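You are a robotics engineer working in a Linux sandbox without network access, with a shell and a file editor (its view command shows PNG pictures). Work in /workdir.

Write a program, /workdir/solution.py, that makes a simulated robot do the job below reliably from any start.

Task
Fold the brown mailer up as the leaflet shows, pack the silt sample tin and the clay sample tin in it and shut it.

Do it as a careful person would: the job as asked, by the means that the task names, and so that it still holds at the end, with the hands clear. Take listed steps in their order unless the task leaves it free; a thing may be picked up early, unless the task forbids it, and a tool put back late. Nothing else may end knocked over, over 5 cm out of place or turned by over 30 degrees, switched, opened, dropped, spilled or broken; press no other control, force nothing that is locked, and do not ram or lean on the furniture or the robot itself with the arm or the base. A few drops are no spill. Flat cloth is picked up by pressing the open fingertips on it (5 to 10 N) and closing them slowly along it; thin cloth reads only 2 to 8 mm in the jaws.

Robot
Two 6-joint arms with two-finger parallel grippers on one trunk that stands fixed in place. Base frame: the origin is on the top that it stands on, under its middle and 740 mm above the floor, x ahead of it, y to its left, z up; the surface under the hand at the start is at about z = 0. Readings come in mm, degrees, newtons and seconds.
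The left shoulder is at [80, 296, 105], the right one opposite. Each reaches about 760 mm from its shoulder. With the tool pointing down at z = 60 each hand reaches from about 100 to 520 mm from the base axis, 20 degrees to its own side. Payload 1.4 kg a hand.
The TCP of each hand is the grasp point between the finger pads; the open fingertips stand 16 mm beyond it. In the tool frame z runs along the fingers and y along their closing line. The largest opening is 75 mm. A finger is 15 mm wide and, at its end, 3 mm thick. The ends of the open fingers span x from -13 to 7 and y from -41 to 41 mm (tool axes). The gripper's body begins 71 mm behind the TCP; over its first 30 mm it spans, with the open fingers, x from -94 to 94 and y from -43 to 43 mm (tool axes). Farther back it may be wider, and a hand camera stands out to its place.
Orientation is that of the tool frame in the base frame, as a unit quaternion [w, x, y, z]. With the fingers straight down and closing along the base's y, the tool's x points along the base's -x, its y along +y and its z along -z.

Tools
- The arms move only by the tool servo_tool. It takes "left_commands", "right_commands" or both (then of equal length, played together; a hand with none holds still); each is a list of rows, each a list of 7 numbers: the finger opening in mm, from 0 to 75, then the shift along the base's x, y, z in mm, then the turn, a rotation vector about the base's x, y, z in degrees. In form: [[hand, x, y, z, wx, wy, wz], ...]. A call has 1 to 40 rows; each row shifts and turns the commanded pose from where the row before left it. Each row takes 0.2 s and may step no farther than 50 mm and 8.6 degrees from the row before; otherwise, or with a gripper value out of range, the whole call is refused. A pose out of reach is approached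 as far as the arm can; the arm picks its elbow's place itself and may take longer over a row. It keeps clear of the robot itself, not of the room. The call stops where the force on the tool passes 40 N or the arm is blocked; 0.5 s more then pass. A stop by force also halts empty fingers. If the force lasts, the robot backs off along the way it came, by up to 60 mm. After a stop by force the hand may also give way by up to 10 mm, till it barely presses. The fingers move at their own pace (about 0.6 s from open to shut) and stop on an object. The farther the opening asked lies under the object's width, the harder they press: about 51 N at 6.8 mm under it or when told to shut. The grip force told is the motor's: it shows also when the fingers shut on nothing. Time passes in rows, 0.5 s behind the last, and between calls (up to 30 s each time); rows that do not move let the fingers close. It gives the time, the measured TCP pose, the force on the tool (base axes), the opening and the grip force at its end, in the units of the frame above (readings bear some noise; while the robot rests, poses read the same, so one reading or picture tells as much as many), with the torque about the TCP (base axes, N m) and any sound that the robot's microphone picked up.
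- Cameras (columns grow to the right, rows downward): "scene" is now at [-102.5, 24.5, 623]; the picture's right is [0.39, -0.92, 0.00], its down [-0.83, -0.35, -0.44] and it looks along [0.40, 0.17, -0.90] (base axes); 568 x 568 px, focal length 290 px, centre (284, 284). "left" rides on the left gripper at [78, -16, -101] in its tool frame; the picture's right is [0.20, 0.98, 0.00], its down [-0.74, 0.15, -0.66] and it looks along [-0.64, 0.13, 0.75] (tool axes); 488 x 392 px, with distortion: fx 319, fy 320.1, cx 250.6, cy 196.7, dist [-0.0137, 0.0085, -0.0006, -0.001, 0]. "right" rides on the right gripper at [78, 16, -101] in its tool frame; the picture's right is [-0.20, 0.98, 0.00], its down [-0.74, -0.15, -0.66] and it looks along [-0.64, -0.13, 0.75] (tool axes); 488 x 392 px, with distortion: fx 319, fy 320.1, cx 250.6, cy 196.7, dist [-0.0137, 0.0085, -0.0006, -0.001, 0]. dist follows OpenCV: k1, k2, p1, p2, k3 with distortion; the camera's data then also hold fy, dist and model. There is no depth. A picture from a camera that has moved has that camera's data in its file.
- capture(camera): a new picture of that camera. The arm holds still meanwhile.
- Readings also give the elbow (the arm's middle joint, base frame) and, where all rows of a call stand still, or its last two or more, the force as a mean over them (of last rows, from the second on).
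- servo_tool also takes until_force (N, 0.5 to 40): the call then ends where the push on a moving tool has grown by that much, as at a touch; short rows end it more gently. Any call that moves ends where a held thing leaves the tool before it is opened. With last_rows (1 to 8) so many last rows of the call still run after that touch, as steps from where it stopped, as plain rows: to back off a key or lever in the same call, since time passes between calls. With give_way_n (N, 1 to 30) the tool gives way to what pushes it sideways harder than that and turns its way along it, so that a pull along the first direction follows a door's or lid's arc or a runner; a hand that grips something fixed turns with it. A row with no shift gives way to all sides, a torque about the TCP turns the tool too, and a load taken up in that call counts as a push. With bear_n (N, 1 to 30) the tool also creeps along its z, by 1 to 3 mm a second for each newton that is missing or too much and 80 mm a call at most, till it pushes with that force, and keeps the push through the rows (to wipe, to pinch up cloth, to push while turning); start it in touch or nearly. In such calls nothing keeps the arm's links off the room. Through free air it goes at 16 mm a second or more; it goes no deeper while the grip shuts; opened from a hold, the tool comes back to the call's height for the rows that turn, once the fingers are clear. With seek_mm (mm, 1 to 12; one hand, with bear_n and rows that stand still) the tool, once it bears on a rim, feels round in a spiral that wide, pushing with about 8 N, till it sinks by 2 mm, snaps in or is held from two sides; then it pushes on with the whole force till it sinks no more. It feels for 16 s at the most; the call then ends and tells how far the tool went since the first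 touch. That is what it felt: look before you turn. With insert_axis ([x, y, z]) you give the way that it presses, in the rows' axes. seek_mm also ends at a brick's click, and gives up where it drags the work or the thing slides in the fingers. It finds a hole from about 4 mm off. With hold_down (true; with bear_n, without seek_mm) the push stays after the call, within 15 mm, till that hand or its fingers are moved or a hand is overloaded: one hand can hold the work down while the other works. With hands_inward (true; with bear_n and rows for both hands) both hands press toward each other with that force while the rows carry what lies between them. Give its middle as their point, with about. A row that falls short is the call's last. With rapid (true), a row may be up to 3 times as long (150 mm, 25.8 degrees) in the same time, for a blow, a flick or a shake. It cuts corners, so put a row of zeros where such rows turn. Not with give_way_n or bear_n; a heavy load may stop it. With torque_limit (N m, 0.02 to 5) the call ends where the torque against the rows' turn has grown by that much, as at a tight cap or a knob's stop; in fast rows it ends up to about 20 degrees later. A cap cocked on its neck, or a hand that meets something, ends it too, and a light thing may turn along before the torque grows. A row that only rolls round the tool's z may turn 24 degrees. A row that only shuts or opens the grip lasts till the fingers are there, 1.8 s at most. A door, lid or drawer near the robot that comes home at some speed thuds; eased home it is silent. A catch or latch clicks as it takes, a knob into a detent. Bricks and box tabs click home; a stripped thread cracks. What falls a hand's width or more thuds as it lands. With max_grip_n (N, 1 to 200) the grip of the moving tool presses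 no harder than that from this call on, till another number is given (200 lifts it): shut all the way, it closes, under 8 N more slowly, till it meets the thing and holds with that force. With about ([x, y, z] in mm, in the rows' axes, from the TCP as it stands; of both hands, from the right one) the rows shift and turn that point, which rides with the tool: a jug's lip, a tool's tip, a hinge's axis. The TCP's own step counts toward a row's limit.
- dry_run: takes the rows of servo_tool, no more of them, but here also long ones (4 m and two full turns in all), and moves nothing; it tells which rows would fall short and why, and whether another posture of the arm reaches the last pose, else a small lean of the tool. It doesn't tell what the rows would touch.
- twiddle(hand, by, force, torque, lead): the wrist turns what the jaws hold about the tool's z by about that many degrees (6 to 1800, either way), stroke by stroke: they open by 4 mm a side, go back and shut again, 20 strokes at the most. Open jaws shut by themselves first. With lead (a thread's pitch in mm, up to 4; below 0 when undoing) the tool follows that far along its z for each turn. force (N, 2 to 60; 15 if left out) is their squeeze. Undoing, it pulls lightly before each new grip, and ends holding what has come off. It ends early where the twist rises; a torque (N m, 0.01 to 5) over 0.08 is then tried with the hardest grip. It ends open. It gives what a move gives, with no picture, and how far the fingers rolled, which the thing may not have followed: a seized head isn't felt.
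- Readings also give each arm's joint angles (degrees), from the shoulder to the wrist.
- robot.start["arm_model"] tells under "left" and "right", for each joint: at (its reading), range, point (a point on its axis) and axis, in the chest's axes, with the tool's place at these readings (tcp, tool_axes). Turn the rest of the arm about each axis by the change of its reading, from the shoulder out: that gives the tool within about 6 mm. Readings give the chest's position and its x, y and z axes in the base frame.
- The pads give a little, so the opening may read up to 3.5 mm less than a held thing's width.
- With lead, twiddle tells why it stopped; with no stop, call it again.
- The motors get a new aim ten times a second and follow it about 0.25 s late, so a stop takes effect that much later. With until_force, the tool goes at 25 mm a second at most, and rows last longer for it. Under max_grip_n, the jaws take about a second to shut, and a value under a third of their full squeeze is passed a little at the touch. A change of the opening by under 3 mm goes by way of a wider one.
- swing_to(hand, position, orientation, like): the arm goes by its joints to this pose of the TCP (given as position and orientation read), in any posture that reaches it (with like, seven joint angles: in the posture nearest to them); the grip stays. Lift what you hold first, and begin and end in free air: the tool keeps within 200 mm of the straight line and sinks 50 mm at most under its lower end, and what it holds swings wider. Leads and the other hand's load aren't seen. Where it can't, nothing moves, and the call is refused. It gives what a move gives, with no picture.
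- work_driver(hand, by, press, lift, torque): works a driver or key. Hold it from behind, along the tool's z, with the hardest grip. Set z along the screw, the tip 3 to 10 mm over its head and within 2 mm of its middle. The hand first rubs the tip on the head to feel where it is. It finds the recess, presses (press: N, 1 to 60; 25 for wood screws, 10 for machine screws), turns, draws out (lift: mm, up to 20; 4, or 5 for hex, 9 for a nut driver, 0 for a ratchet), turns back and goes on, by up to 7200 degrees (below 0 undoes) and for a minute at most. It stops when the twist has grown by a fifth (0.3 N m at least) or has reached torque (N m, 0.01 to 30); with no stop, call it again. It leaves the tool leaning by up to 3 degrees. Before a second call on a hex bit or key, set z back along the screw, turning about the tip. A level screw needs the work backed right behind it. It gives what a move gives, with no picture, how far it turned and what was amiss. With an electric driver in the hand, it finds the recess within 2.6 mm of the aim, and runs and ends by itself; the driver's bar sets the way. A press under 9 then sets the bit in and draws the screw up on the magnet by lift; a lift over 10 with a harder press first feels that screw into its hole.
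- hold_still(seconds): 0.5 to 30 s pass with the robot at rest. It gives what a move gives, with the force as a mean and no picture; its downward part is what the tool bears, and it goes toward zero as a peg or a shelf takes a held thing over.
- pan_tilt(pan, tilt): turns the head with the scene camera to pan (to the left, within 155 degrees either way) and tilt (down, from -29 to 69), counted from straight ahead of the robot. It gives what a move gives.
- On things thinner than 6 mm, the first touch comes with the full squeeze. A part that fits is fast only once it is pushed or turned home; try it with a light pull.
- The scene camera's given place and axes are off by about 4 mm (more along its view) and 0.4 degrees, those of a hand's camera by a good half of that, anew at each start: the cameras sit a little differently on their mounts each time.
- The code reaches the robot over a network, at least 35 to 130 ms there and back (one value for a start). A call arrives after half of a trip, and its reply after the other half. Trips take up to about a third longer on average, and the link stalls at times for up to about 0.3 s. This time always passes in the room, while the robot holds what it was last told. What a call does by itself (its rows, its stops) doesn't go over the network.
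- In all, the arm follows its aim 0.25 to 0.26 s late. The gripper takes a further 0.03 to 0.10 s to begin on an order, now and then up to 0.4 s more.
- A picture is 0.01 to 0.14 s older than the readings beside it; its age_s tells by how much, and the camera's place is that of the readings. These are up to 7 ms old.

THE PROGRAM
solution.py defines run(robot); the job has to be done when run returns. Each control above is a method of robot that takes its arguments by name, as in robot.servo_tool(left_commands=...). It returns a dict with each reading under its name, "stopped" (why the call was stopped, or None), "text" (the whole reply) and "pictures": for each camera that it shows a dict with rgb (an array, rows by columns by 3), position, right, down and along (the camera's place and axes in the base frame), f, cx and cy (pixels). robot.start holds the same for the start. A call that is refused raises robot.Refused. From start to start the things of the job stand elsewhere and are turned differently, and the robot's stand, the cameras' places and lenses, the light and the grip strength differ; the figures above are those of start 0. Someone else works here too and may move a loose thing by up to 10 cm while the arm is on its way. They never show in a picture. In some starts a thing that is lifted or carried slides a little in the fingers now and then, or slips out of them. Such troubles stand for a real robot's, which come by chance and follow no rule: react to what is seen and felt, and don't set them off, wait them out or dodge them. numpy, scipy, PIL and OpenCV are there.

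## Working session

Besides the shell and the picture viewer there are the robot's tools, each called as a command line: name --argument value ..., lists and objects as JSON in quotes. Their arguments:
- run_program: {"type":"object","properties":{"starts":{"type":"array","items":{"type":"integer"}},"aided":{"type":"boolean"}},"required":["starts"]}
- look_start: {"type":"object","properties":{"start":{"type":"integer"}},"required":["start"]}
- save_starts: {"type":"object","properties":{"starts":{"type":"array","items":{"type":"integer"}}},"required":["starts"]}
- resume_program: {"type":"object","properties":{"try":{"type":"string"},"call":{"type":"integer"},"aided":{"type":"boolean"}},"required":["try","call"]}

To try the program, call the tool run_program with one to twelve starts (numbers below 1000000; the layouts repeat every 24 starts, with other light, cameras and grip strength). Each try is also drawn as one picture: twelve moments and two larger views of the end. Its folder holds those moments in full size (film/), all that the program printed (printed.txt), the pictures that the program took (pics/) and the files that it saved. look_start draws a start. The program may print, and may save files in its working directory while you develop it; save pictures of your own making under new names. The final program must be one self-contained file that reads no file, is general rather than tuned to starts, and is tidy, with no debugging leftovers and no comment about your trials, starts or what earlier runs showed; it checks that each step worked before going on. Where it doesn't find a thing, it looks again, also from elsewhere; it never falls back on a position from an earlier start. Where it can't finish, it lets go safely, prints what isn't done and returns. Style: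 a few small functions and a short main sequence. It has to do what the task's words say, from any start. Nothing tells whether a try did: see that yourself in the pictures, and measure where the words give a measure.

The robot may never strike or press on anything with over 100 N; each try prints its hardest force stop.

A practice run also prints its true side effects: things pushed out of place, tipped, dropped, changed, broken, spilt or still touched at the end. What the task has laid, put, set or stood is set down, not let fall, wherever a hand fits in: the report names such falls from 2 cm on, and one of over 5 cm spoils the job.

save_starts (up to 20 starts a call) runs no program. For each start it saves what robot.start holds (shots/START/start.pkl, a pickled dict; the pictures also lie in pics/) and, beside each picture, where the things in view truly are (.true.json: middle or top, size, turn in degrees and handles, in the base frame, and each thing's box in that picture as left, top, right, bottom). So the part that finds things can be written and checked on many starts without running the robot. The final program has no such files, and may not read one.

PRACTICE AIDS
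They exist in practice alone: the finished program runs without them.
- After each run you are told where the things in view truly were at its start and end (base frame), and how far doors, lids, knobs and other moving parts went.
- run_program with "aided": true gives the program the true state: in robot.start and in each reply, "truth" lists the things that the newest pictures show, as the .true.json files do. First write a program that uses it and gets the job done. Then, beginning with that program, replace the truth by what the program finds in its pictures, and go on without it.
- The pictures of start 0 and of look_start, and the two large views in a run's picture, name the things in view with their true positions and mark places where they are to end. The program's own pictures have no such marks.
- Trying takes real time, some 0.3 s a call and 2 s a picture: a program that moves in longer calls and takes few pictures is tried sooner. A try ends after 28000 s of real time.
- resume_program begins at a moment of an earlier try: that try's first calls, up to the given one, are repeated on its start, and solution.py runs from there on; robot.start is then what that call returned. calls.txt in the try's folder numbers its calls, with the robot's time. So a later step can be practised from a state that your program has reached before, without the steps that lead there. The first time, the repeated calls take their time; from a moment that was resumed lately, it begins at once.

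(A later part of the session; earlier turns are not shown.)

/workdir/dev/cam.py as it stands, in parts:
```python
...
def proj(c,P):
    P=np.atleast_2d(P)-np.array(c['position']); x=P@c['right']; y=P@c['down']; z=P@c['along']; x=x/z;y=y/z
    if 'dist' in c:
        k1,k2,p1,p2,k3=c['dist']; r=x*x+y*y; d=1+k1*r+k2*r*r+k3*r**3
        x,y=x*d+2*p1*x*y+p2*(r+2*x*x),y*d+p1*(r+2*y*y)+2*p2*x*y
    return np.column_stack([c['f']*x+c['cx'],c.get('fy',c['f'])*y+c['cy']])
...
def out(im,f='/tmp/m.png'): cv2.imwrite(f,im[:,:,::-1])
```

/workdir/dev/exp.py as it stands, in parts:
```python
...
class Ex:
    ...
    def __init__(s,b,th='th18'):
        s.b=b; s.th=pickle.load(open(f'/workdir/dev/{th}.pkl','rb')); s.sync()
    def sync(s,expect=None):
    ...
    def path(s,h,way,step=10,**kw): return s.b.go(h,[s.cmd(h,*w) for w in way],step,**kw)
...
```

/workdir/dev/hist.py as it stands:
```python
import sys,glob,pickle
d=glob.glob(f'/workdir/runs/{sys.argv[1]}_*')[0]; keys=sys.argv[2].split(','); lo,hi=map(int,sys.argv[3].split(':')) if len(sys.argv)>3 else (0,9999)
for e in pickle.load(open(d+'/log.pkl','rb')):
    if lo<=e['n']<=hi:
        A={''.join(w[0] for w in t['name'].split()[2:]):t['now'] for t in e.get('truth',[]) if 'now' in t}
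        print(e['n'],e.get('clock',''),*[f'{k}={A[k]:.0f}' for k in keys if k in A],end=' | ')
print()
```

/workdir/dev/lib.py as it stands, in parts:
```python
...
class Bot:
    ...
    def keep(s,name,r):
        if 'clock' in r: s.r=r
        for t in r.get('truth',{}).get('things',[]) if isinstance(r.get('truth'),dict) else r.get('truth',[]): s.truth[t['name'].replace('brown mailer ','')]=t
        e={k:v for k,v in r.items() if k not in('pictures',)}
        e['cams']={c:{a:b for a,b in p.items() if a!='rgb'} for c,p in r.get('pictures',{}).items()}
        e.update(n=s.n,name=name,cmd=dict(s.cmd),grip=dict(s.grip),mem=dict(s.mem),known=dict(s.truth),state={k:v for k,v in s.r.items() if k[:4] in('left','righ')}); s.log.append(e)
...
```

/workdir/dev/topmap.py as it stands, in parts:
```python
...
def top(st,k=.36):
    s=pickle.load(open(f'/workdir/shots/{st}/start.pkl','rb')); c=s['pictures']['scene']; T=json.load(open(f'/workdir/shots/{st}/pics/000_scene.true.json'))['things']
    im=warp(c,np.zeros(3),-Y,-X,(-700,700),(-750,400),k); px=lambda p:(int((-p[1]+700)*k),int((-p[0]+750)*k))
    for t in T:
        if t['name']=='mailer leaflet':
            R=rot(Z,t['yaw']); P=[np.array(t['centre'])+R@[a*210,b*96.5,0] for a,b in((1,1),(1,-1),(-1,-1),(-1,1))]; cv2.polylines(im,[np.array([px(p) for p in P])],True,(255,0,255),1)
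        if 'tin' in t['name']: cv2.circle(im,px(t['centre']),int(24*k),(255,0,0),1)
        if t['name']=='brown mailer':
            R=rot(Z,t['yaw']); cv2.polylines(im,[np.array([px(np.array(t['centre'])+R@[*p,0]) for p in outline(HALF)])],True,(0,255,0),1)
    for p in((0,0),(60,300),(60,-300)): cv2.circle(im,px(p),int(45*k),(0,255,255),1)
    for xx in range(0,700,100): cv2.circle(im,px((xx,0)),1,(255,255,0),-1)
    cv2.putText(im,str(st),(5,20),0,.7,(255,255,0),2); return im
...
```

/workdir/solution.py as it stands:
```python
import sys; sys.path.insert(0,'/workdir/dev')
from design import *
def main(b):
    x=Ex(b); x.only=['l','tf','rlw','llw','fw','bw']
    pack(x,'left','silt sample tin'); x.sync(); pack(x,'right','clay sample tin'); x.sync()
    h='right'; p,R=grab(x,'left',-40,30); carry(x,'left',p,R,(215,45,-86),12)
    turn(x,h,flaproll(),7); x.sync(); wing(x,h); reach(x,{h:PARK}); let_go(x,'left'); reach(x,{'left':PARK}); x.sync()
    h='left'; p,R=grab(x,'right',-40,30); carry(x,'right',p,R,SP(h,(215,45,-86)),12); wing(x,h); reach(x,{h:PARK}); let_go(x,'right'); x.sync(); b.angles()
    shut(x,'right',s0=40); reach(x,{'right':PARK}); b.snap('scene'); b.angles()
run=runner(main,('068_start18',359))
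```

```bash
cd /workdir; for r in 041 042 043 044 045 056; do echo "== $r"; sed -n '3,$p' runs/${r}_start18/solution.py | cut -c1-330; done; cat runs/056_start18/printed.txt | cut -c1-130 | head -24;  python3 dev/hist.py 041 bw,l,rlw,tf 10:60 | cut -c1-1800
```

```text
== 041
def main(b):
    x=Ex(b); x.only=['tf','l','bw','rlw']; h='right'
    ws=rearway2(10,8,0,(15,28))[:11]
    x.path(h,[(x.tip(h)+[0,0,30],x.R.T@b.pose(h)[1],74)]); reach(x,{h:ws[0]})
    run_way(x,h,ws[1:],1); b.snap('scene'); b.call('hold_still',seconds=5)
    x.path(h,[(lidpt(88,115,80,8),ws[-1].R),(lidpt(135,125,80,8),ws[-1].R)]); x.show(h); b.snap('scene'); b.angles()
run=runner(main,('038_start18',45))
== 042
def main(b):
    x=Ex(b); x.only=['tf','l','bw','rlw']; h='right'
    pin=W([-20,-5,3],aim(210,15,-45)); ws=rearway2(10,8,0,(12,25))[:11]
    reach(x,{h:ws[0],'left':hi(pin)}); do_pin(x,'left',pin,18,(0,2,0)); x.sync()
    z=land(x,{h:(ws[1].p[:2],ws[1].R)})[h]; run_way(x,h,ws[2:],z); b.snap('scene'); b.call('hold_still',seconds=10); x.show(h)
    x.path(h,[(lidpt(98,122,80,4),ws[-1].R),(lidpt(98,125,65,4),ws[-1].R),(lidpt(145,125,65,4),ws[-1].R)]); x.show(h); b.snap('scene'); b.angles()
run=runner(main,('034_start18',84))
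== 043
def main(b):
    x=Ex(b); x.only=['tf','l','bw','rlw','low','lwt']; h='right'
    up(x,['left']); x.path(h,[(x.tip(h)+[50,0,0],x.R.T@b.pose(h)[1])],20)
    slide(x,'left',(0,-10),(185,0),14)
    pin=W([-155,10,3],aim(180,20,90)); ws=lidway(5,3,5,25,18)
    reach(x,{h:ws[0],'left':hi(pin)}); do_pin(x,'left',pin,22,(0,2,0)); x.sync()
    run_way(x,h,ws[1:-4]); b.snap('scene')
    for k in range(2): b.call('hold_still',seconds=30); x.show(h)
    run_way(x,h,ws[-4:]); up(x,['left']); b.snap('scene'); b.angles()
run=runner(main,('042_start18',104))
== 044
def main(b):
    x=Ex(b); x.only=['fw','bw','rfe','lfe']; h='right'
    up(x,['left']); x.path(h,[(x.tip(h)+[50,0,0],x.R.T@b.pose(h)[1])],20)
    R=aim(210,15,-30); reach(x,{'left':W([8,15,45],R)}); x.path('left',[([8,20,9],R),([8,56+97,9],R)],12); x.show('left')
    x.path('left',[([8,56+70,9],R),([8,56+60,45],R)],20); b.snap('scene'); x.sync([200,0,-85]); b.angles()
    pin=W([-40,15,3],aim(150,25,30)); ws=prise('fw',(-25,-54),-90,54.5,90,17,k=.15)
    reach(x,{'left':hi(pin),h:ws[0]}); do_pin(x,'left',pin,24,(0,-5,0)); x.sync()
    z=land(x,{h:(ws[1].p[:2],ws[1].R)})[h]; run_way(x,h,ws[2:],z); b.snap('scene')
    x.path(h,[(x.tip(h)+[0,-10,20],ws[0].R)]); b.snap('scene'); b.angles()
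run=runner(main,('042_start18',104))
== 045
def main(b):
    x=Ex(b); x.only=['fw','bw']; h='right'
    ws=over('fw',(-25,-54),-90,54.5,90,11,l0=5,l1=30,N=12)
    x.path(h,[(ws[0].p,ws[0].R)]); run_way(x,h,ws[1:-3]); b.snap('scene')
    for k in range(2): b.call('hold_still',seconds=30); x.show(h)
    run_way(x,h,ws[-3:]); b.snap('scene'); b.angles()
run=runner(main,('044_start18',133))
== 056
def stroke(x,h,ws,hold=10,k=3):
    reach(x,{h:ws[0]}); run_way(x,h,ws[1:-k-2],0,False); run_way(x,h,ws[-k-2:-k]); x.b.call('hold_still',seconds=hold); x.show(h); run_way(x,h,ws[-k:],0,False)
def main(b):
    x=Ex(b); h='right'; x.only=['fw','bw','l','rfe','rbe']
    lift(x,'left',75); move_tin(x,h,(274,-199),(330,-420)); reach(x,{'left':PARK})
    p,R=grab(x,h,-25,0,off=0); carry(x,h,p,R,(162,10,-90),5); let_go(x,h); reach(x,{h:PARK}); b.snap('scene'); x.sync()
    pin=W([-155,10,3],aim(180,20,90)); reach(x,{'left':hi(pin)}); do_pin(x,'left',pin,24,(0,2,0)); x.sync()
    stroke(x,h,lidway(),12,5); b.snap('scene'); x.sync()
    stroke(x,h,ear('rbe',(-28,10,50,90),(15,40,-120),(-10,42,-120),out=(30,0,30)),1)
    stroke(x,h,ear('rbe',(48,80,110,145),(-45,35,40),(-45,35,40),out=(30,-10,30)))
    stroke(x,h,ear('rfe',(-28,10,50,80,110,143),(-45,10,-60),(25,25,15),into=(20,0,40))); b.snap('scene'); b.angles()
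run=runner(main,('055_start18',153))
159 gap 2.2 r [ 27.3 -58.   26.4] F [-0.7  1.5  5.8]  bw=43 fw=91 l=0 rfe=-25 @189,30,2 -90 t0
162  r [ 27.3 -53.2  26. ] F [-1.1  1.2  1.4]  bw=43 fw=92 l=0 rbe=0 rfe=-25 @160,11,2 -90 t0
168 land 2.7 l [-154.6    8.8    1.8] F [  6.3  -2.6 -14.7]  bw=43 fw=91 l=0 rbe=0 @159,10,2 -90 t0
171 pin l [-156.4    9.2   -0.9] F [  0.3   2.5 -23.3]  bw=43 fw=91 l=0 rbe=0 @159,10,2 -90 t0
174  r [58.6 14.5 42.7] F [  1.   -1.5 -10.5]  bw=139 l=4 rbe=-4 rfe=-25 @159,10,2 -91 t0
175 bw:141 r [59.4  9.1 36.1] F [  0.2  -5.3 -15.6]  bw=145 l=5 rbe=-18 rfe=-25 @159,10,2 -91 t0
176 bw:152 r [61.9  3.9 28.9] F [ -2.2  -9.2 -26.5]  bw=151 fw=86 l=0 rbe=-33 rfe=-25 @159,10,2 -91 t0
177  r [60.1  3.3 25.8] F [  3.1  -5.6 -15.6]  bw=157 l=-8 rbe=-62 rfe=-25 @159,10,2 -91 t0
178  r [145.9  85.9 130.3] F [ 2.1 -0.1  1.4]  bw=96 l=0 rbe=-34 @159,10,2 -91 t0
181  r [122.9  46.4  23.3] F [-3.6 -3.3 -5.2]  bw=96 rfe=-25 @159,10,2 -91 t0
182 rbe:50 r [113.2  29.3  26. ] F [-24.3  -6.1 -23.1]  bw=95 rfe=-25 @159,10,2 -91 t0
183 rbe:90 r [89.5 17.6 28.6] F [-24.3  -1.5 -22.8]  bw=92 rfe=-25 @159,10,2 -91 t0
184  r [89.4 17.5 28.6] F [-23.4  -1.5 -21.9]  bw=92 rfe=-25 @159,10,2 -91 t0
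185  r [148.7  33.9  51.3] F [-11.7  -0.9 -12.2]  bw=92 rfe=-25 @159,10,2 -91 t0
187  r [96.7 17.4 25.7] F [-6.8  8.2 -9.2]  bw=93 rfe=-25 @159,9,2 -91 t0
188 rbe:110 r [97.6 19.4 23.9] F [-14.8  15.3 -19.2]  bw=93 rfe=-25 @160,10,1 -90 t0
189 rbe:145 r [94.  38.7 26.5] F [-18.9  17.1 -24.6]  bw=93 rfe=-25 @174,12,1 -86 t0
190  r [94.1 39.6 26.5] F [-18.2  14.2 -21.1]  bw=93 rfe=-25 @174,12,1 -86 t0
191  r [132.4   7.8  53.1] F [ -5.    9.7 -10.5]  fw=81 rfe=-25 @173,12,2 -86 t0
193  r [ 95.8 -27.6  24.7] F [-0.3  4.3  1.7]  fw=109 rfe=-12 @173,12,2 -86 t0
194 rfe:110 r [ 78.7 -25.9  24.7] F [-1.4  2.9  1.8]  fw=113 rfe=-12 @173,12,2 -86 t0
195 rfe:143 r [ 60.  -38.3  24.7] F [-0.6  2.1  1.9]  bw=91 fw=107 rfe=-16 @173,12,2 -86 t0
196  r [ 59.6 -38.2  24.9] F [-0.6  2.1  1.7]  bw=91 fw=107 rfe=-16 @173,12,2 -86 t0
197  r [103.5 -28.4  74.4] F [0.9 2.7 3.5]  fw=91 rfe=-14 @173,12,2 -86 t0
45 72.0 bw=3 l=8 rlw=0 tf=1 | 46 73.4 bw=3 l=8 rlw=0 tf=1 | 47 76.9 bw=3 l=8 rlw=0 tf=1 | 48 79.1 bw=3 l=8 rlw=0 tf=1 | 49 81.5 bw=3 l=8 rlw=-1 tf=1 | 50 83.3 bw=6 l=15 rlw=-1 tf=1 | 51 85.3 bw=12 l=22 rlw=0 tf=1 | 52 87.1 bw=17 l=27 rlw=2 tf=1 | 53 88.9 bw=24 l=30 rlw=3 tf=1 | 54 90.3 bw=32 l=31 rlw=4 tf=1 | 55 92.1 bw=30 l=50 rlw=5 tf=1 | 56 94.1 bw=42 l=61 rlw=6 tf=1 | 57 95.5 bw=52 l=66 rlw=4 tf=1 | 58  bw=52 l=66 rlw=4 tf=1 | 59 101.1 bw=53 l=66 rlw=4 tf=1 | 60 103.5 bw=23 l=34 rlw=1 | 
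```

```bash
cd /workdir; for r in 034 038; do echo "== $r"; sed -n '3,$p' runs/${r}_start18/solution.py | cut -c1-330; done; cut -c1-120 runs/034_start18/printed.txt | tail -18;  cut -c1-120 runs/042_start18/printed.txt | tail -19; cut -c1-120 runs/044_start18/printed.txt; cut -c1-120 runs/045_start18/printed.txt
```

```text
== 034
def trial(x,h,name,c,az,L,roll,side,N,k):
    b=x.b; c=np.array([*c,0.]); d=D(az); rad=lambda t:d*np.cos(np.radians(t))+Z*np.sin(np.radians(t)); R=lambda t:rot(d,side)@aim(az,1-k*t,roll)
    z=land(x,{h:((c+d*(L+8))[:2],R(0))})[h]; x.path(h,[(c+d*(L+2.5)+Z*(z-2.5),R(0),0,-N*d)],2); t0=x.tip(h); print(name,N,k,t0)
    for t in (8,14,20,25,30,35,40,45,50,55):
        x.path(h,[(c+rad(t)*(L+2)+Z*(z-.5),R(t),0,-N*rad(t)+3*rad(t+90))],2)
        if mock(x): continue
        a=b.truth[name]['now']; p=x.tip(h)-c-Z*(t0[2]+1.5); F=x.spring(h); print(f' {t}: {a:.1f} rad {p@rad(a):.1f} tan {p@rad(a+90):.1f} Fr {-F@rad(a):.1f} Ft {F@rad(a+90):.1f}')
        if t>10 and a<t/3: break
    x.path(h,[(x.tip(h)+d*8,R(t))]); x.path(h,[(c+d*(L+10)+Z*50,R(0))],20)
def main(b):
    x=Ex(b); x.only=['tf']; h='right'
    pin=W([0,145,3],aim(-135,25,-90)); x.path('left',[(x.tip('left')*[1,1,0]+Z*2.7,pin.R,0,[3,8,-29])]); x.show('left')
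    trial(x,h,'tuck flap',(10,213.6),90,48.4,-90,10,17,0); up(x,['left']); b.snap('scene'); x.sync()
    pin=W([-10,165,3],aim(-150,25,-90)); ws=flip('rlw',(77,168),0,43,-90)
    reach(x,{'right':ws[0],'left':hi(pin)}); do_pin(x,'left',pin,22,(5,2,0)); x.sync(); trial(x,h,'right lid wing',(77,168),0,43,-90,0,10,.35); up(x,['left']); b.snap('scene'); x.sync()
    pin=W([10,165,3],aim(-30,25,90)); ws=flip('llw',(-77,168),180,43,90)
    reach(x,{'left':ws[0],'right':hi(pin)}); do_pin(x,'right',pin,22,(-5,2,0)); x.sync(); trial(x,'left','left lid wing',(-77,168),180,43,90,0,10,0); up(x,['right']); b.snap('scene'); x.sync()
run=runner(main,('031_start18',20))
== 038
def trial(x,h,u,N,g,l0,side,k=.3):
    b=x.b; c=np.array([u,54,0.]); d=D(90); L=208; rad=lambda t:d*np.cos(np.radians(t))+Z*np.sin(np.radians(t)); R=lambda t:rot(d,side)@aim(90,l0-k*t,-90)
    def off(t): y=R(t)[:,1]; return -y*np.sign(y@d)*(g/2-2.5)*(g>0)+2.5*d*(g==0)-2.5*d*(g>0)
    reach(x,{h:W(c+d*(L+10)+off(0)+Z*35,R(10),g)})
    z=land(x,{h:((c+d*(L+8)+off(0))[:2],R(0))},z=off(0)[2],g=g)[h]-off(0)[2]; x.path(h,[(c+d*L+off(0)+Z*(z-2),R(0),g,-N*d)],2); print('trial',N,g,l0,side)
    for t in (0,4,8,12,16,20,25,30,35,40,45):
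        if t: x.path(h,[(c+rad(t)*L+off(t)+Z*(z-.5),R(t),g,-N*rad(t)+1*rad(t+90))],4)
        if mock(x): continue
        A=angles_now(x); Rr,tt=card.panels(A)['tf']; E=Rr@[u,262,0]+tt; rel=Rr.T@(x.tip(h)-off(t)-Z*z-E)
        print(f" {t}: bw {A['bw']:.1f} l {A['l']:.1f} tf {A['tf']:.1f}",rel,x.spring(h))
        if t>5 and rel[2]>8: break
    x.path(h,[(x.tip(h)+d*12,R(t),g)]); x.path(h,[(c+d*(L+10)+off(0)+Z*40,R(10),g)],20); b.snap('scene'); b.angles(); x.sync()
    return mock(x) or angles_now(x)['bw']+angles_now(x)['l']<4
def main(b):
    x=Ex(b); x.only=['tf','l','bw']; h='right'
    pin=W([-20,5,3],aim(210,15,-45)); reach(x,{h:W([10,230,40],aim(90,0,-90),75),'left':hi(pin)}); do_pin(x,'left',pin,16,(0,2,0)); x.sync()
    trial(x,h,30,3,74,4.5,0) and trial(x,h,30,5,74,4.5,0) and trial(x,h,30,7,74,4.5,0)
run=runner(main,('028_start18',13))
 40: 37.7 rad 43.2 tan 0.2 Fr 8.3 Ft 4.2
 45: 41.7 rad 43.4 tan 0.4 Fr 7.9 Ft 4.4
 50: 45.9 rad 43.3 tan 0.4 Fr 8.2 Ft 5.1
 55: 45.9 rad 43.4 tan 0.7 Fr 4.7 Ft 7.2
66 land 3.9 r [  8.1 168.7   3. ] F [ -5.7   6.4 -12.9]  tf=14 @105,9,2 -81 t0
67 pin r [  9.8 167.   -0.6] F [ -6.3   1.2 -20.1]  tf=14 @105,9,2 -81 t0
69 land 0.0 l [-128.6  167.3   -0.6] F [  0.6  -2.1 -11.1]  tf=14 @105,9,2 -81 t0
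left lid wing 10 0 [-119.   166.9    0.3]
 8: 7.5 rad 41.6 tan -0.6 Fr 9.4 Ft 2.1
 14: 11.2 rad 41.6 tan -0.5 Fr 8.4 Ft 6.9
 20: 17.3 rad 41.7 tan 0.2 Fr 8.6 Ft 4.9
 25: 21.9 rad 41.5 tan 0.3 Fr 8.1 Ft 6.0
 30: 27.9 rad 41.7 tan 0.7 Fr 9.0 Ft 3.7
 35: 31.6 rad 41.6 tan 0.8 Fr 7.4 Ft 6.2
 40: 35.7 rad 41.8 tan 1.1 Fr 7.3 Ft 6.0
 45: 39.8 rad 41.9 tan 1.2 Fr 6.0 Ft 6.7
 50: 45.0 rad 42.2 tan 1.2 Fr 6.4 Ft 5.9
 55: 50.3 rad 42.5 tan 1.3 Fr 8.0 Ft 4.3
88 land 3.3 l [-20.7  -4.8   2.5] F [  1.5   2.7 -12.5]  bw=-0 l=0 rlw=20 tf=14 @105,9,2 -81 t0
89 pin l [-21.6  -5.2   2.4] F [ -0.1   1.8 -15.6]  bw=0 l=0 rlw=20 tf=14 @105,9,2 -81 t0
91 land 2.4 r [ 99.2 209.7   1.7] F [ -1.8  -3.1 -11.2]  bw=0 l=0 rlw=20 tf=14 @106,9,2 -81 t0
92  r [ 96.5 201.6   3.5] F [ 0.  -6.5 -2. ]  bw=0 l=0 rlw=20 tf=14 @106,9,2 -81 t0
93 bw:8 r [ 96.6 200.3  20.2] F [ 1.1 -5.   4. ]  bw=4 l=4 rlw=22 tf=14 @105,9,2 -81 t0
94 bw:18 r [ 96.6 194.2  44.5] F [ 0.6 -5.5  0.9]  bw=10 l=9 rlw=25 tf=14 @105,9,2 -81 t0
95 bw:30 r [ 96.7 180.5  70.2] F [ 0.4 -4.8  0.6]  bw=18 l=13 rlw=33 tf=14 @105,9,2 -81 t0
96 bw:42 r [ 97.8 161.9  94.1] F [-1.2 -4.2 -3. ]  bw=29 l=13 rlw=35 tf=14 @105,9,2 -81 t0
97 bw:55 r [ 97.6 139.7 113.2] F [-1.8 -4.1 -4.4]  bw=40 l=13 rlw=40 tf=14 @105,9,2 -81 t0
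98 bw:70 r [ 99.  104.2 124.5] F [-2.3 -3.9 -7.7]  bw=54 l=12 rlw=46 tf=14 @105,9,2 -81 t0
99 bw:85 r [100.4  66.2 123.4] F [-4.3 -3.4 -9.5]  bw=71 l=9 rlw=47 tf=14 @105,9,2 -81 t0
100 bw:100 r [ 98.6  32.6 117.9] F [ -5.2  -3.  -10.5]  bw=87 l=9 rlw=50 tf=14 @105,9,2 -81 t0
102  r [ 98.5  32.2 117.7] F [-4.7 -2.8 -9.6]  bw=88 l=8 rlw=50 tf=14 @105,9,2 -81 t0
103  r [146.6 112.7 111.7] F [-2.3 -1.8 -6.8]  bw=46 l=1 rlw=27 tf=14 @105,9,2 -81 t0
  bw=46 l=1 rlw=27 tf=14 @105,9,2 -81 t0
108  l [  7.8 152.2   9.3] F [ 0.1 -0.1 -1.9]  bw=43 fw=0 rfe=0 @195,31,15 -91 t15
  bw=44 llw=22 l=1 rlw=27 @193,31,2 -91 t0
114 land 4.2 l [-38.9  14.4   3.5] F [  3.   -2.7 -12.9]  bw=44 fw=0 lfe=0 rfe=0 @193,31,2 -91 t0
117 pin l [-43.1  11.9  -1.1] F [  0.   -5.  -20.9]  bw=44 fw=0 lfe=0 rfe=0 @193,31,2 -91 t0
119 land -0.4 r [ -22.5 -117.6   -0.7] F [ 0.1  2.1 -4.9]  bw=44 fw=0 lfe=0 rfe=0 @193,31,2 -91 t0
120  r [ -23.3 -103.4   -0. ] F [-0.5 16.4 -2. ]  bw=44 fw=0 lfe=0 rfe=0 @193,31,2 -91 t0
121 fw:8 r [ -23.3 -102.7    6.8] F [-1.2 16.6  2.3]  bw=44 fw=7 lfe=0 rfe=0 @193,31,2 -91 t0
122 fw:14 r [ -23.3 -102.1   10.5] F [-1.6 16.3  3.8]  bw=44 fw=10 lfe=0 rfe=0 @193,31,2 -91 t0
123 fw:20 r [ -23.2 -100.9   16. ] F [-1.4 16.7  1.9]  bw=44 fw=16 lfe=0 rfe=0 @193,31,2 -91 t0
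124 fw:25 r [-23.2 -99.7  19.1] F [-1.4 16.6  2.8]  bw=44 fw=20 lfe=0 rfe=0 @193,31,2 -91 t0
125 fw:30 r [-23.2 -98.4  23. ] F [-1.3 16.5  2.2]  bw=44 fw=24 lfe=0 rfe=0 @193,31,2 -90 t0
126 fw:35 r [-23.1 -96.4  26.8] F [-1.5 16.   1. ]  bw=44 fw=28 lfe=0 rfe=0 @193,31,2 -90 t0
127 fw:40 r [-23.  -94.3  30.7] F [-1.5 15.9 -0.8]  bw=44 fw=34 lfe=0 rfe=0 @193,31,2 -90 t0
128 fw:45 r [-29.2 -57.6  30.6] F [-1.   1.9  3.3]  bw=44 fw=11 lfe=0 rfe=0 @193,31,2 -90 t0
129 fw:50 r [-31.9 -55.   33.3] F [-0.8  1.8  1.2]  bw=44 fw=11 lfe=0 rfe=0 @193,31,2 -90 t0
130 fw:55 r [-32.6 -52.9  34.8] F [-0.5  1.5  2.1]  bw=44 fw=11 lfe=0 rfe=0 @193,31,2 -90 t0
  bw=44 fw=11 rlw=27 tf=14 @193,31,2 -90 t0
135  r [ -25.4 -122.1    2.4] F [-0.5  2.4 -1.9]  bw=44 fw=11 @193,31,2 -90 t0
136  r [ -23.8 -104.9    0.6] F [-0.7  7.2  3.3]  bw=44 fw=11 @193,31,2 -90 t0
137 fw:30.5 r [ -23.9 -100.2   13.8] F [-1.5 10.8  7.7]  bw=44 fw=25 @193,31,2 -90 t0
138 fw:50 r [-23.6 -94.4  24.3] F [-2.   9.1  6.4]  bw=44 fw=38 @193,31,2 -90 t0
139 fw:70 r [-23.8 -89.5  28.9] F [-1.6 10.9  3.8]  bw=44 fw=44 @193,31,2 -90 t0
140 fw:95 r [-23.1 -67.9  36.5] F [-1.4 11.2 -0.9]  bw=44 fw=70 @193,31,2 -90 t0
141 fw:120 r [-24.5 -50.3  30.3] F [-1.7 10.   0.8]  bw=44 fw=94 @193,31,2 -90 t0
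142 fw:140 r [-24.5 -37.8  21.8] F [-1.4  8.9 -0.6]  bw=44 fw=126 @193,31,2 -90 t0
144  r [-24.1 -35.7  20.6] F [-1.6  6.7  2.6]  bw=44 fw=132 @193,30,2 -90 t0
145  r [-24.1 -35.4  20.4] F [-1.4  6.2  3.2]  bw=44 fw=133 @194,30,2 -90 t0
146 fw:120 r [-23.9 -46.2  28.9] F [-1.5  1.6  8.1]  bw=44 fw=106 @193,30,2 -90 t0
147 fw:95 r [-23.5 -58.2  41.8] F [-1.4 -0.1  8.2]  bw=44 fw=87 @193,30,2 -90 t0
148 fw:80 r [-25.4 -66.1  68.5] F [-1.3  0.2  6.6]  bw=44 fw=79 @193,30,2 -90 t0
  bw=44 fw=79 rlw=27 tf=14 @193,30,2 -90 t0
```

```bash
cd /workdir; cat > /tmp/t.py <<'E'
import sys; sys.path.insert(0,'/workdir/dev')
from cam import *
L=[]
for st in range(24):
    s=pickle.load(open(f'/workdir/shots/{st}/start.pkl','rb')); c=s['pictures']['scene']; T={}
    for cam in ('scene','left','right'):
        for t in json.load(open(f'/workdir/shots/{st}/pics/000_{cam}.true.json'))['things']: T[t['name']]=t
    print(st,[T[n]['centre'][:2] if n in T else None for n in('silt sample tin','clay sample tin')],T['brown mailer']['centre'][:2],T['brown mailer']['yaw'],(T['mailer leaflet']['centre'][:2],T['mailer leaflet']['yaw']) if 'mailer leaflet' in T else None,round(c['f']),np.array(c['position']))
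    for n in('silt sample tin','clay sample tin'):
        if n in T:
            u,v=proj(c,T[n]['centre'])[0]; im=cv2.resize(cv2.getRectSubPix(c['rgb'],(36,36),(float(u),float(v))),None,fx=3.5,fy=3.5,interpolation=cv2.INTER_CUBIC); cv2.putText(im,str(st),(2,12),0,.4,(255,255,0)); L.append(im)
L+=[L[0]*0]*(-len(L)%12); out(np.vstack([np.hstack(L[i:i+12]) for i in range(0,len(L),12)]))
E
python3 /tmp/t.py
```

```text
0 [[117.0, 486.0], [338.0, -176.0]] [136.0, 154.0] -89.0 ([517.0, 105.0], -80.0) 290 [-102.5   24.5  623. ]
1 [[187.0, -176.0], [101.0, 555.0]] [149.0, 128.0] 117.0 None 238 [-101.3   30.   626.1]
2 [[100.0, 114.0], [172.0, -481.0]] [149.0, -141.0] -102.0 ([522.0, -202.0], -81.0) 253 [-107.8  -21.   618.1]
3 [[77.0, -143.0], [155.0, 450.0]] [132.0, 124.0] 99.0 None 234 [-106.4   17.7  618.1]
4 [[8.0, -101.0], [16.0, 486.0]] [158.0, 119.0] 103.0 None 233 [-110.3   26.7  618. ]
5 [[40.0, 87.0], [434.0, -499.0]] [248.0, -348.0] -75.0 ([543.0, -94.0], -51.0) 276 [-99.4 -22.9 625. ]
6 [[282.0, 462.0], [148.0, -184.0]] [131.0, 134.0] -110.0 None 279 [-98.6  15.7 623.8]
7 [[97.0, 475.0], [288.0, -111.0]] [148.0, 104.0] -87.0 ([511.0, 92.0], -92.0) 228 [-101.7   26.3  624.3]
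8 [[86.0, -136.0], [164.0, 529.0]] [150.0, 152.0] 84.0 None 248 [-109.4   24.8  618. ]
9 [[54.0, -87.0], [170.0, 471.0]] [153.0, 145.0] 99.0 None 239 [-106.    25.   620.5]
10 [[187.0, 193.0], [168.0, -466.0]] [148.0, -116.0] -81.0 ([516.0, -262.0], -100.0) 231 [-105.9  -15.9  618. ]
11 [[270.0, 89.0], [105.0, -484.0]] [132.0, -129.0] -105.0 ([498.0, -23.0], -78.0) 287 [-98.9 -32.9 629.6]
12 [[154.0, 216.0], [126.0, -531.0]] [148.0, -65.0] -87.0 ([521.0, -55.0], -93.0) 213 [-92.8 -27.1 633.3]
13 [[51.0, -484.0], [84.0, 113.0]] [139.0, -136.0] 72.0 None 227 [-111.6  -28.8  618. ]
14 [[103.0, 499.0], [294.0, -195.0]] [173.0, 141.0] -114.0 ([521.0, 225.0], -80.0) 254 [-93.2  27.1 632.9]
15 [[234.0, 309.0], [96.0, -450.0]] [182.0, -96.0] -54.0 ([508.0, -157.0], -95.0) 236 [-90.4 -13.3 631.3]
16 [[156.0, 460.0], [58.0, -170.0]] [120.0, 101.0] -95.0 ([519.0, 67.0], -86.0) 249 [-106.8   18.5  618.1]
17 [[238.0, 113.0], [303.0, -383.0]] [127.0, -135.0] -86.0 ([495.0, -193.0], -103.0) 216 [-97.7 -12.6 623.9]
18 [[273.0, 283.0], [274.0, -199.0]] [149.0, 2.0] -61.0 ([522.0, 22.0], -93.0) 237 [-89.8  -4.3 630.7]
19 [[2.0, -144.0], [217.0, 324.0]] [146.0, 71.0] 103.0 None 223 [-103.9    4.9  618.1]
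20 [[301.0, 538.0], [114.0, -144.0]] [140.0, 89.0] -111.0 ([514.0, 83.0], -84.0) 287 [-95.5  24.7 629.3]
21 [[126.0, -89.0], [408.0, -582.0]] [281.0, -305.0] -79.0 ([496.0, -51.0], -34.0) 273 [-97.5 -40.6 635.8]
22 [[132.0, -67.0], [582.0, -493.0]] [232.0, -369.0] -23.0 ([487.0, -66.0], -45.0) 250 [-115.1  -50.6  627.8]
23 [[292.0, 365.0], [12.0, -140.0]] [136.0, 99.0] -102.0 ([517.0, 41.0], -90.0) 239 [-101.7   14.2  620.9]
```

View /tmp/m.png

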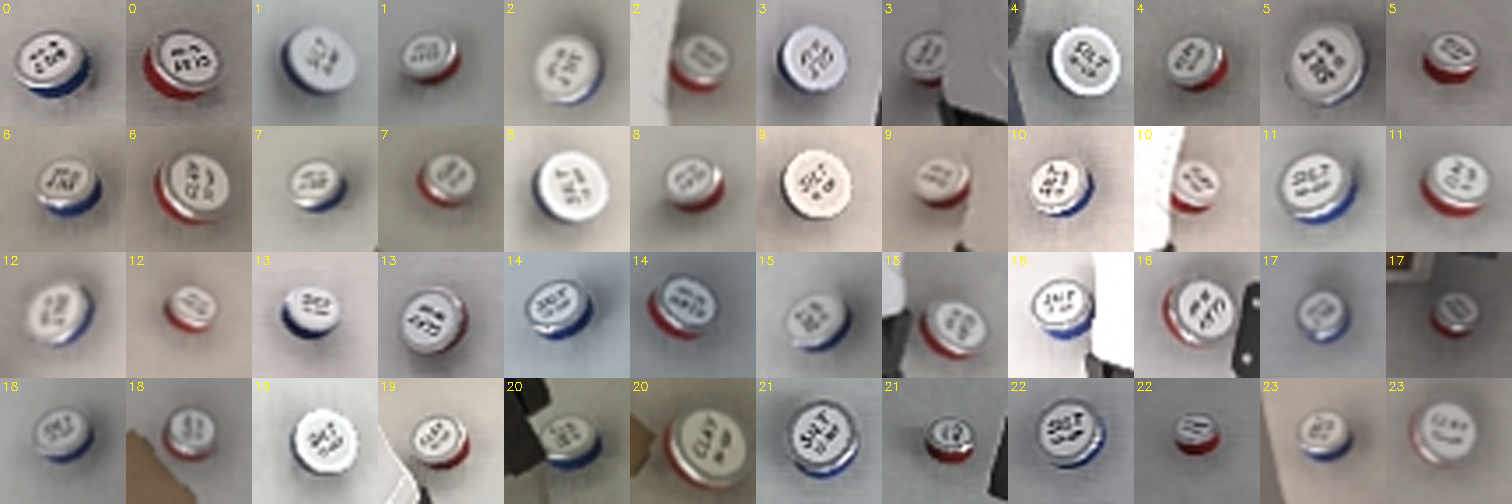

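```bash
cd /workdir; ls; ls dev; wc -l dev/*.py; cat solution.py | head -60
```

```text
dev
pics
runs
shots
solution.py
start0
__pycache__
cal.py
cam.py
card.py
coll.pkl
coll.py
design.py
errfit.py
exp.py
flat.py
hist.py
kin.py
lib.py
mock.py
mont.py
th18.pkl
topmap.py
   28 dev/cal.py
   31 dev/cam.py
   42 dev/card.py
   54 dev/coll.py
  459 dev/design.py
   33 dev/errfit.py
  171 dev/exp.py
   52 dev/flat.py
    7 dev/hist.py
   43 dev/kin.py
   92 dev/lib.py
   41 dev/mock.py
   21 dev/mont.py
   15 dev/topmap.py
 1089 total
import sys; sys.path.insert(0,'/workdir/dev')
from design import *
def main(b):
    x=Ex(b); x.only=['l','tf','rlw','llw','fw','bw']
    pack(x,'left','silt sample tin'); x.sync(); pack(x,'right','clay sample tin'); x.sync()
    h='right'; p,R=grab(x,'left',-40,30); carry(x,'left',p,R,(215,45,-86),12)
    turn(x,h,flaproll(),7); x.sync(); wing(x,h); reach(x,{h:PARK}); let_go(x,'left'); reach(x,{'left':PARK}); x.sync()
    h='left'; p,R=grab(x,'right',-40,30); carry(x,'right',p,R,SP(h,(215,45,-86)),12); wing(x,h); reach(x,{h:PARK}); let_go(x,'right'); x.sync(); b.angles()
    shut(x,'right',s0=40); reach(x,{'right':PARK}); b.snap('scene'); b.angles()
run=runner(main,('068_start18',359))
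```

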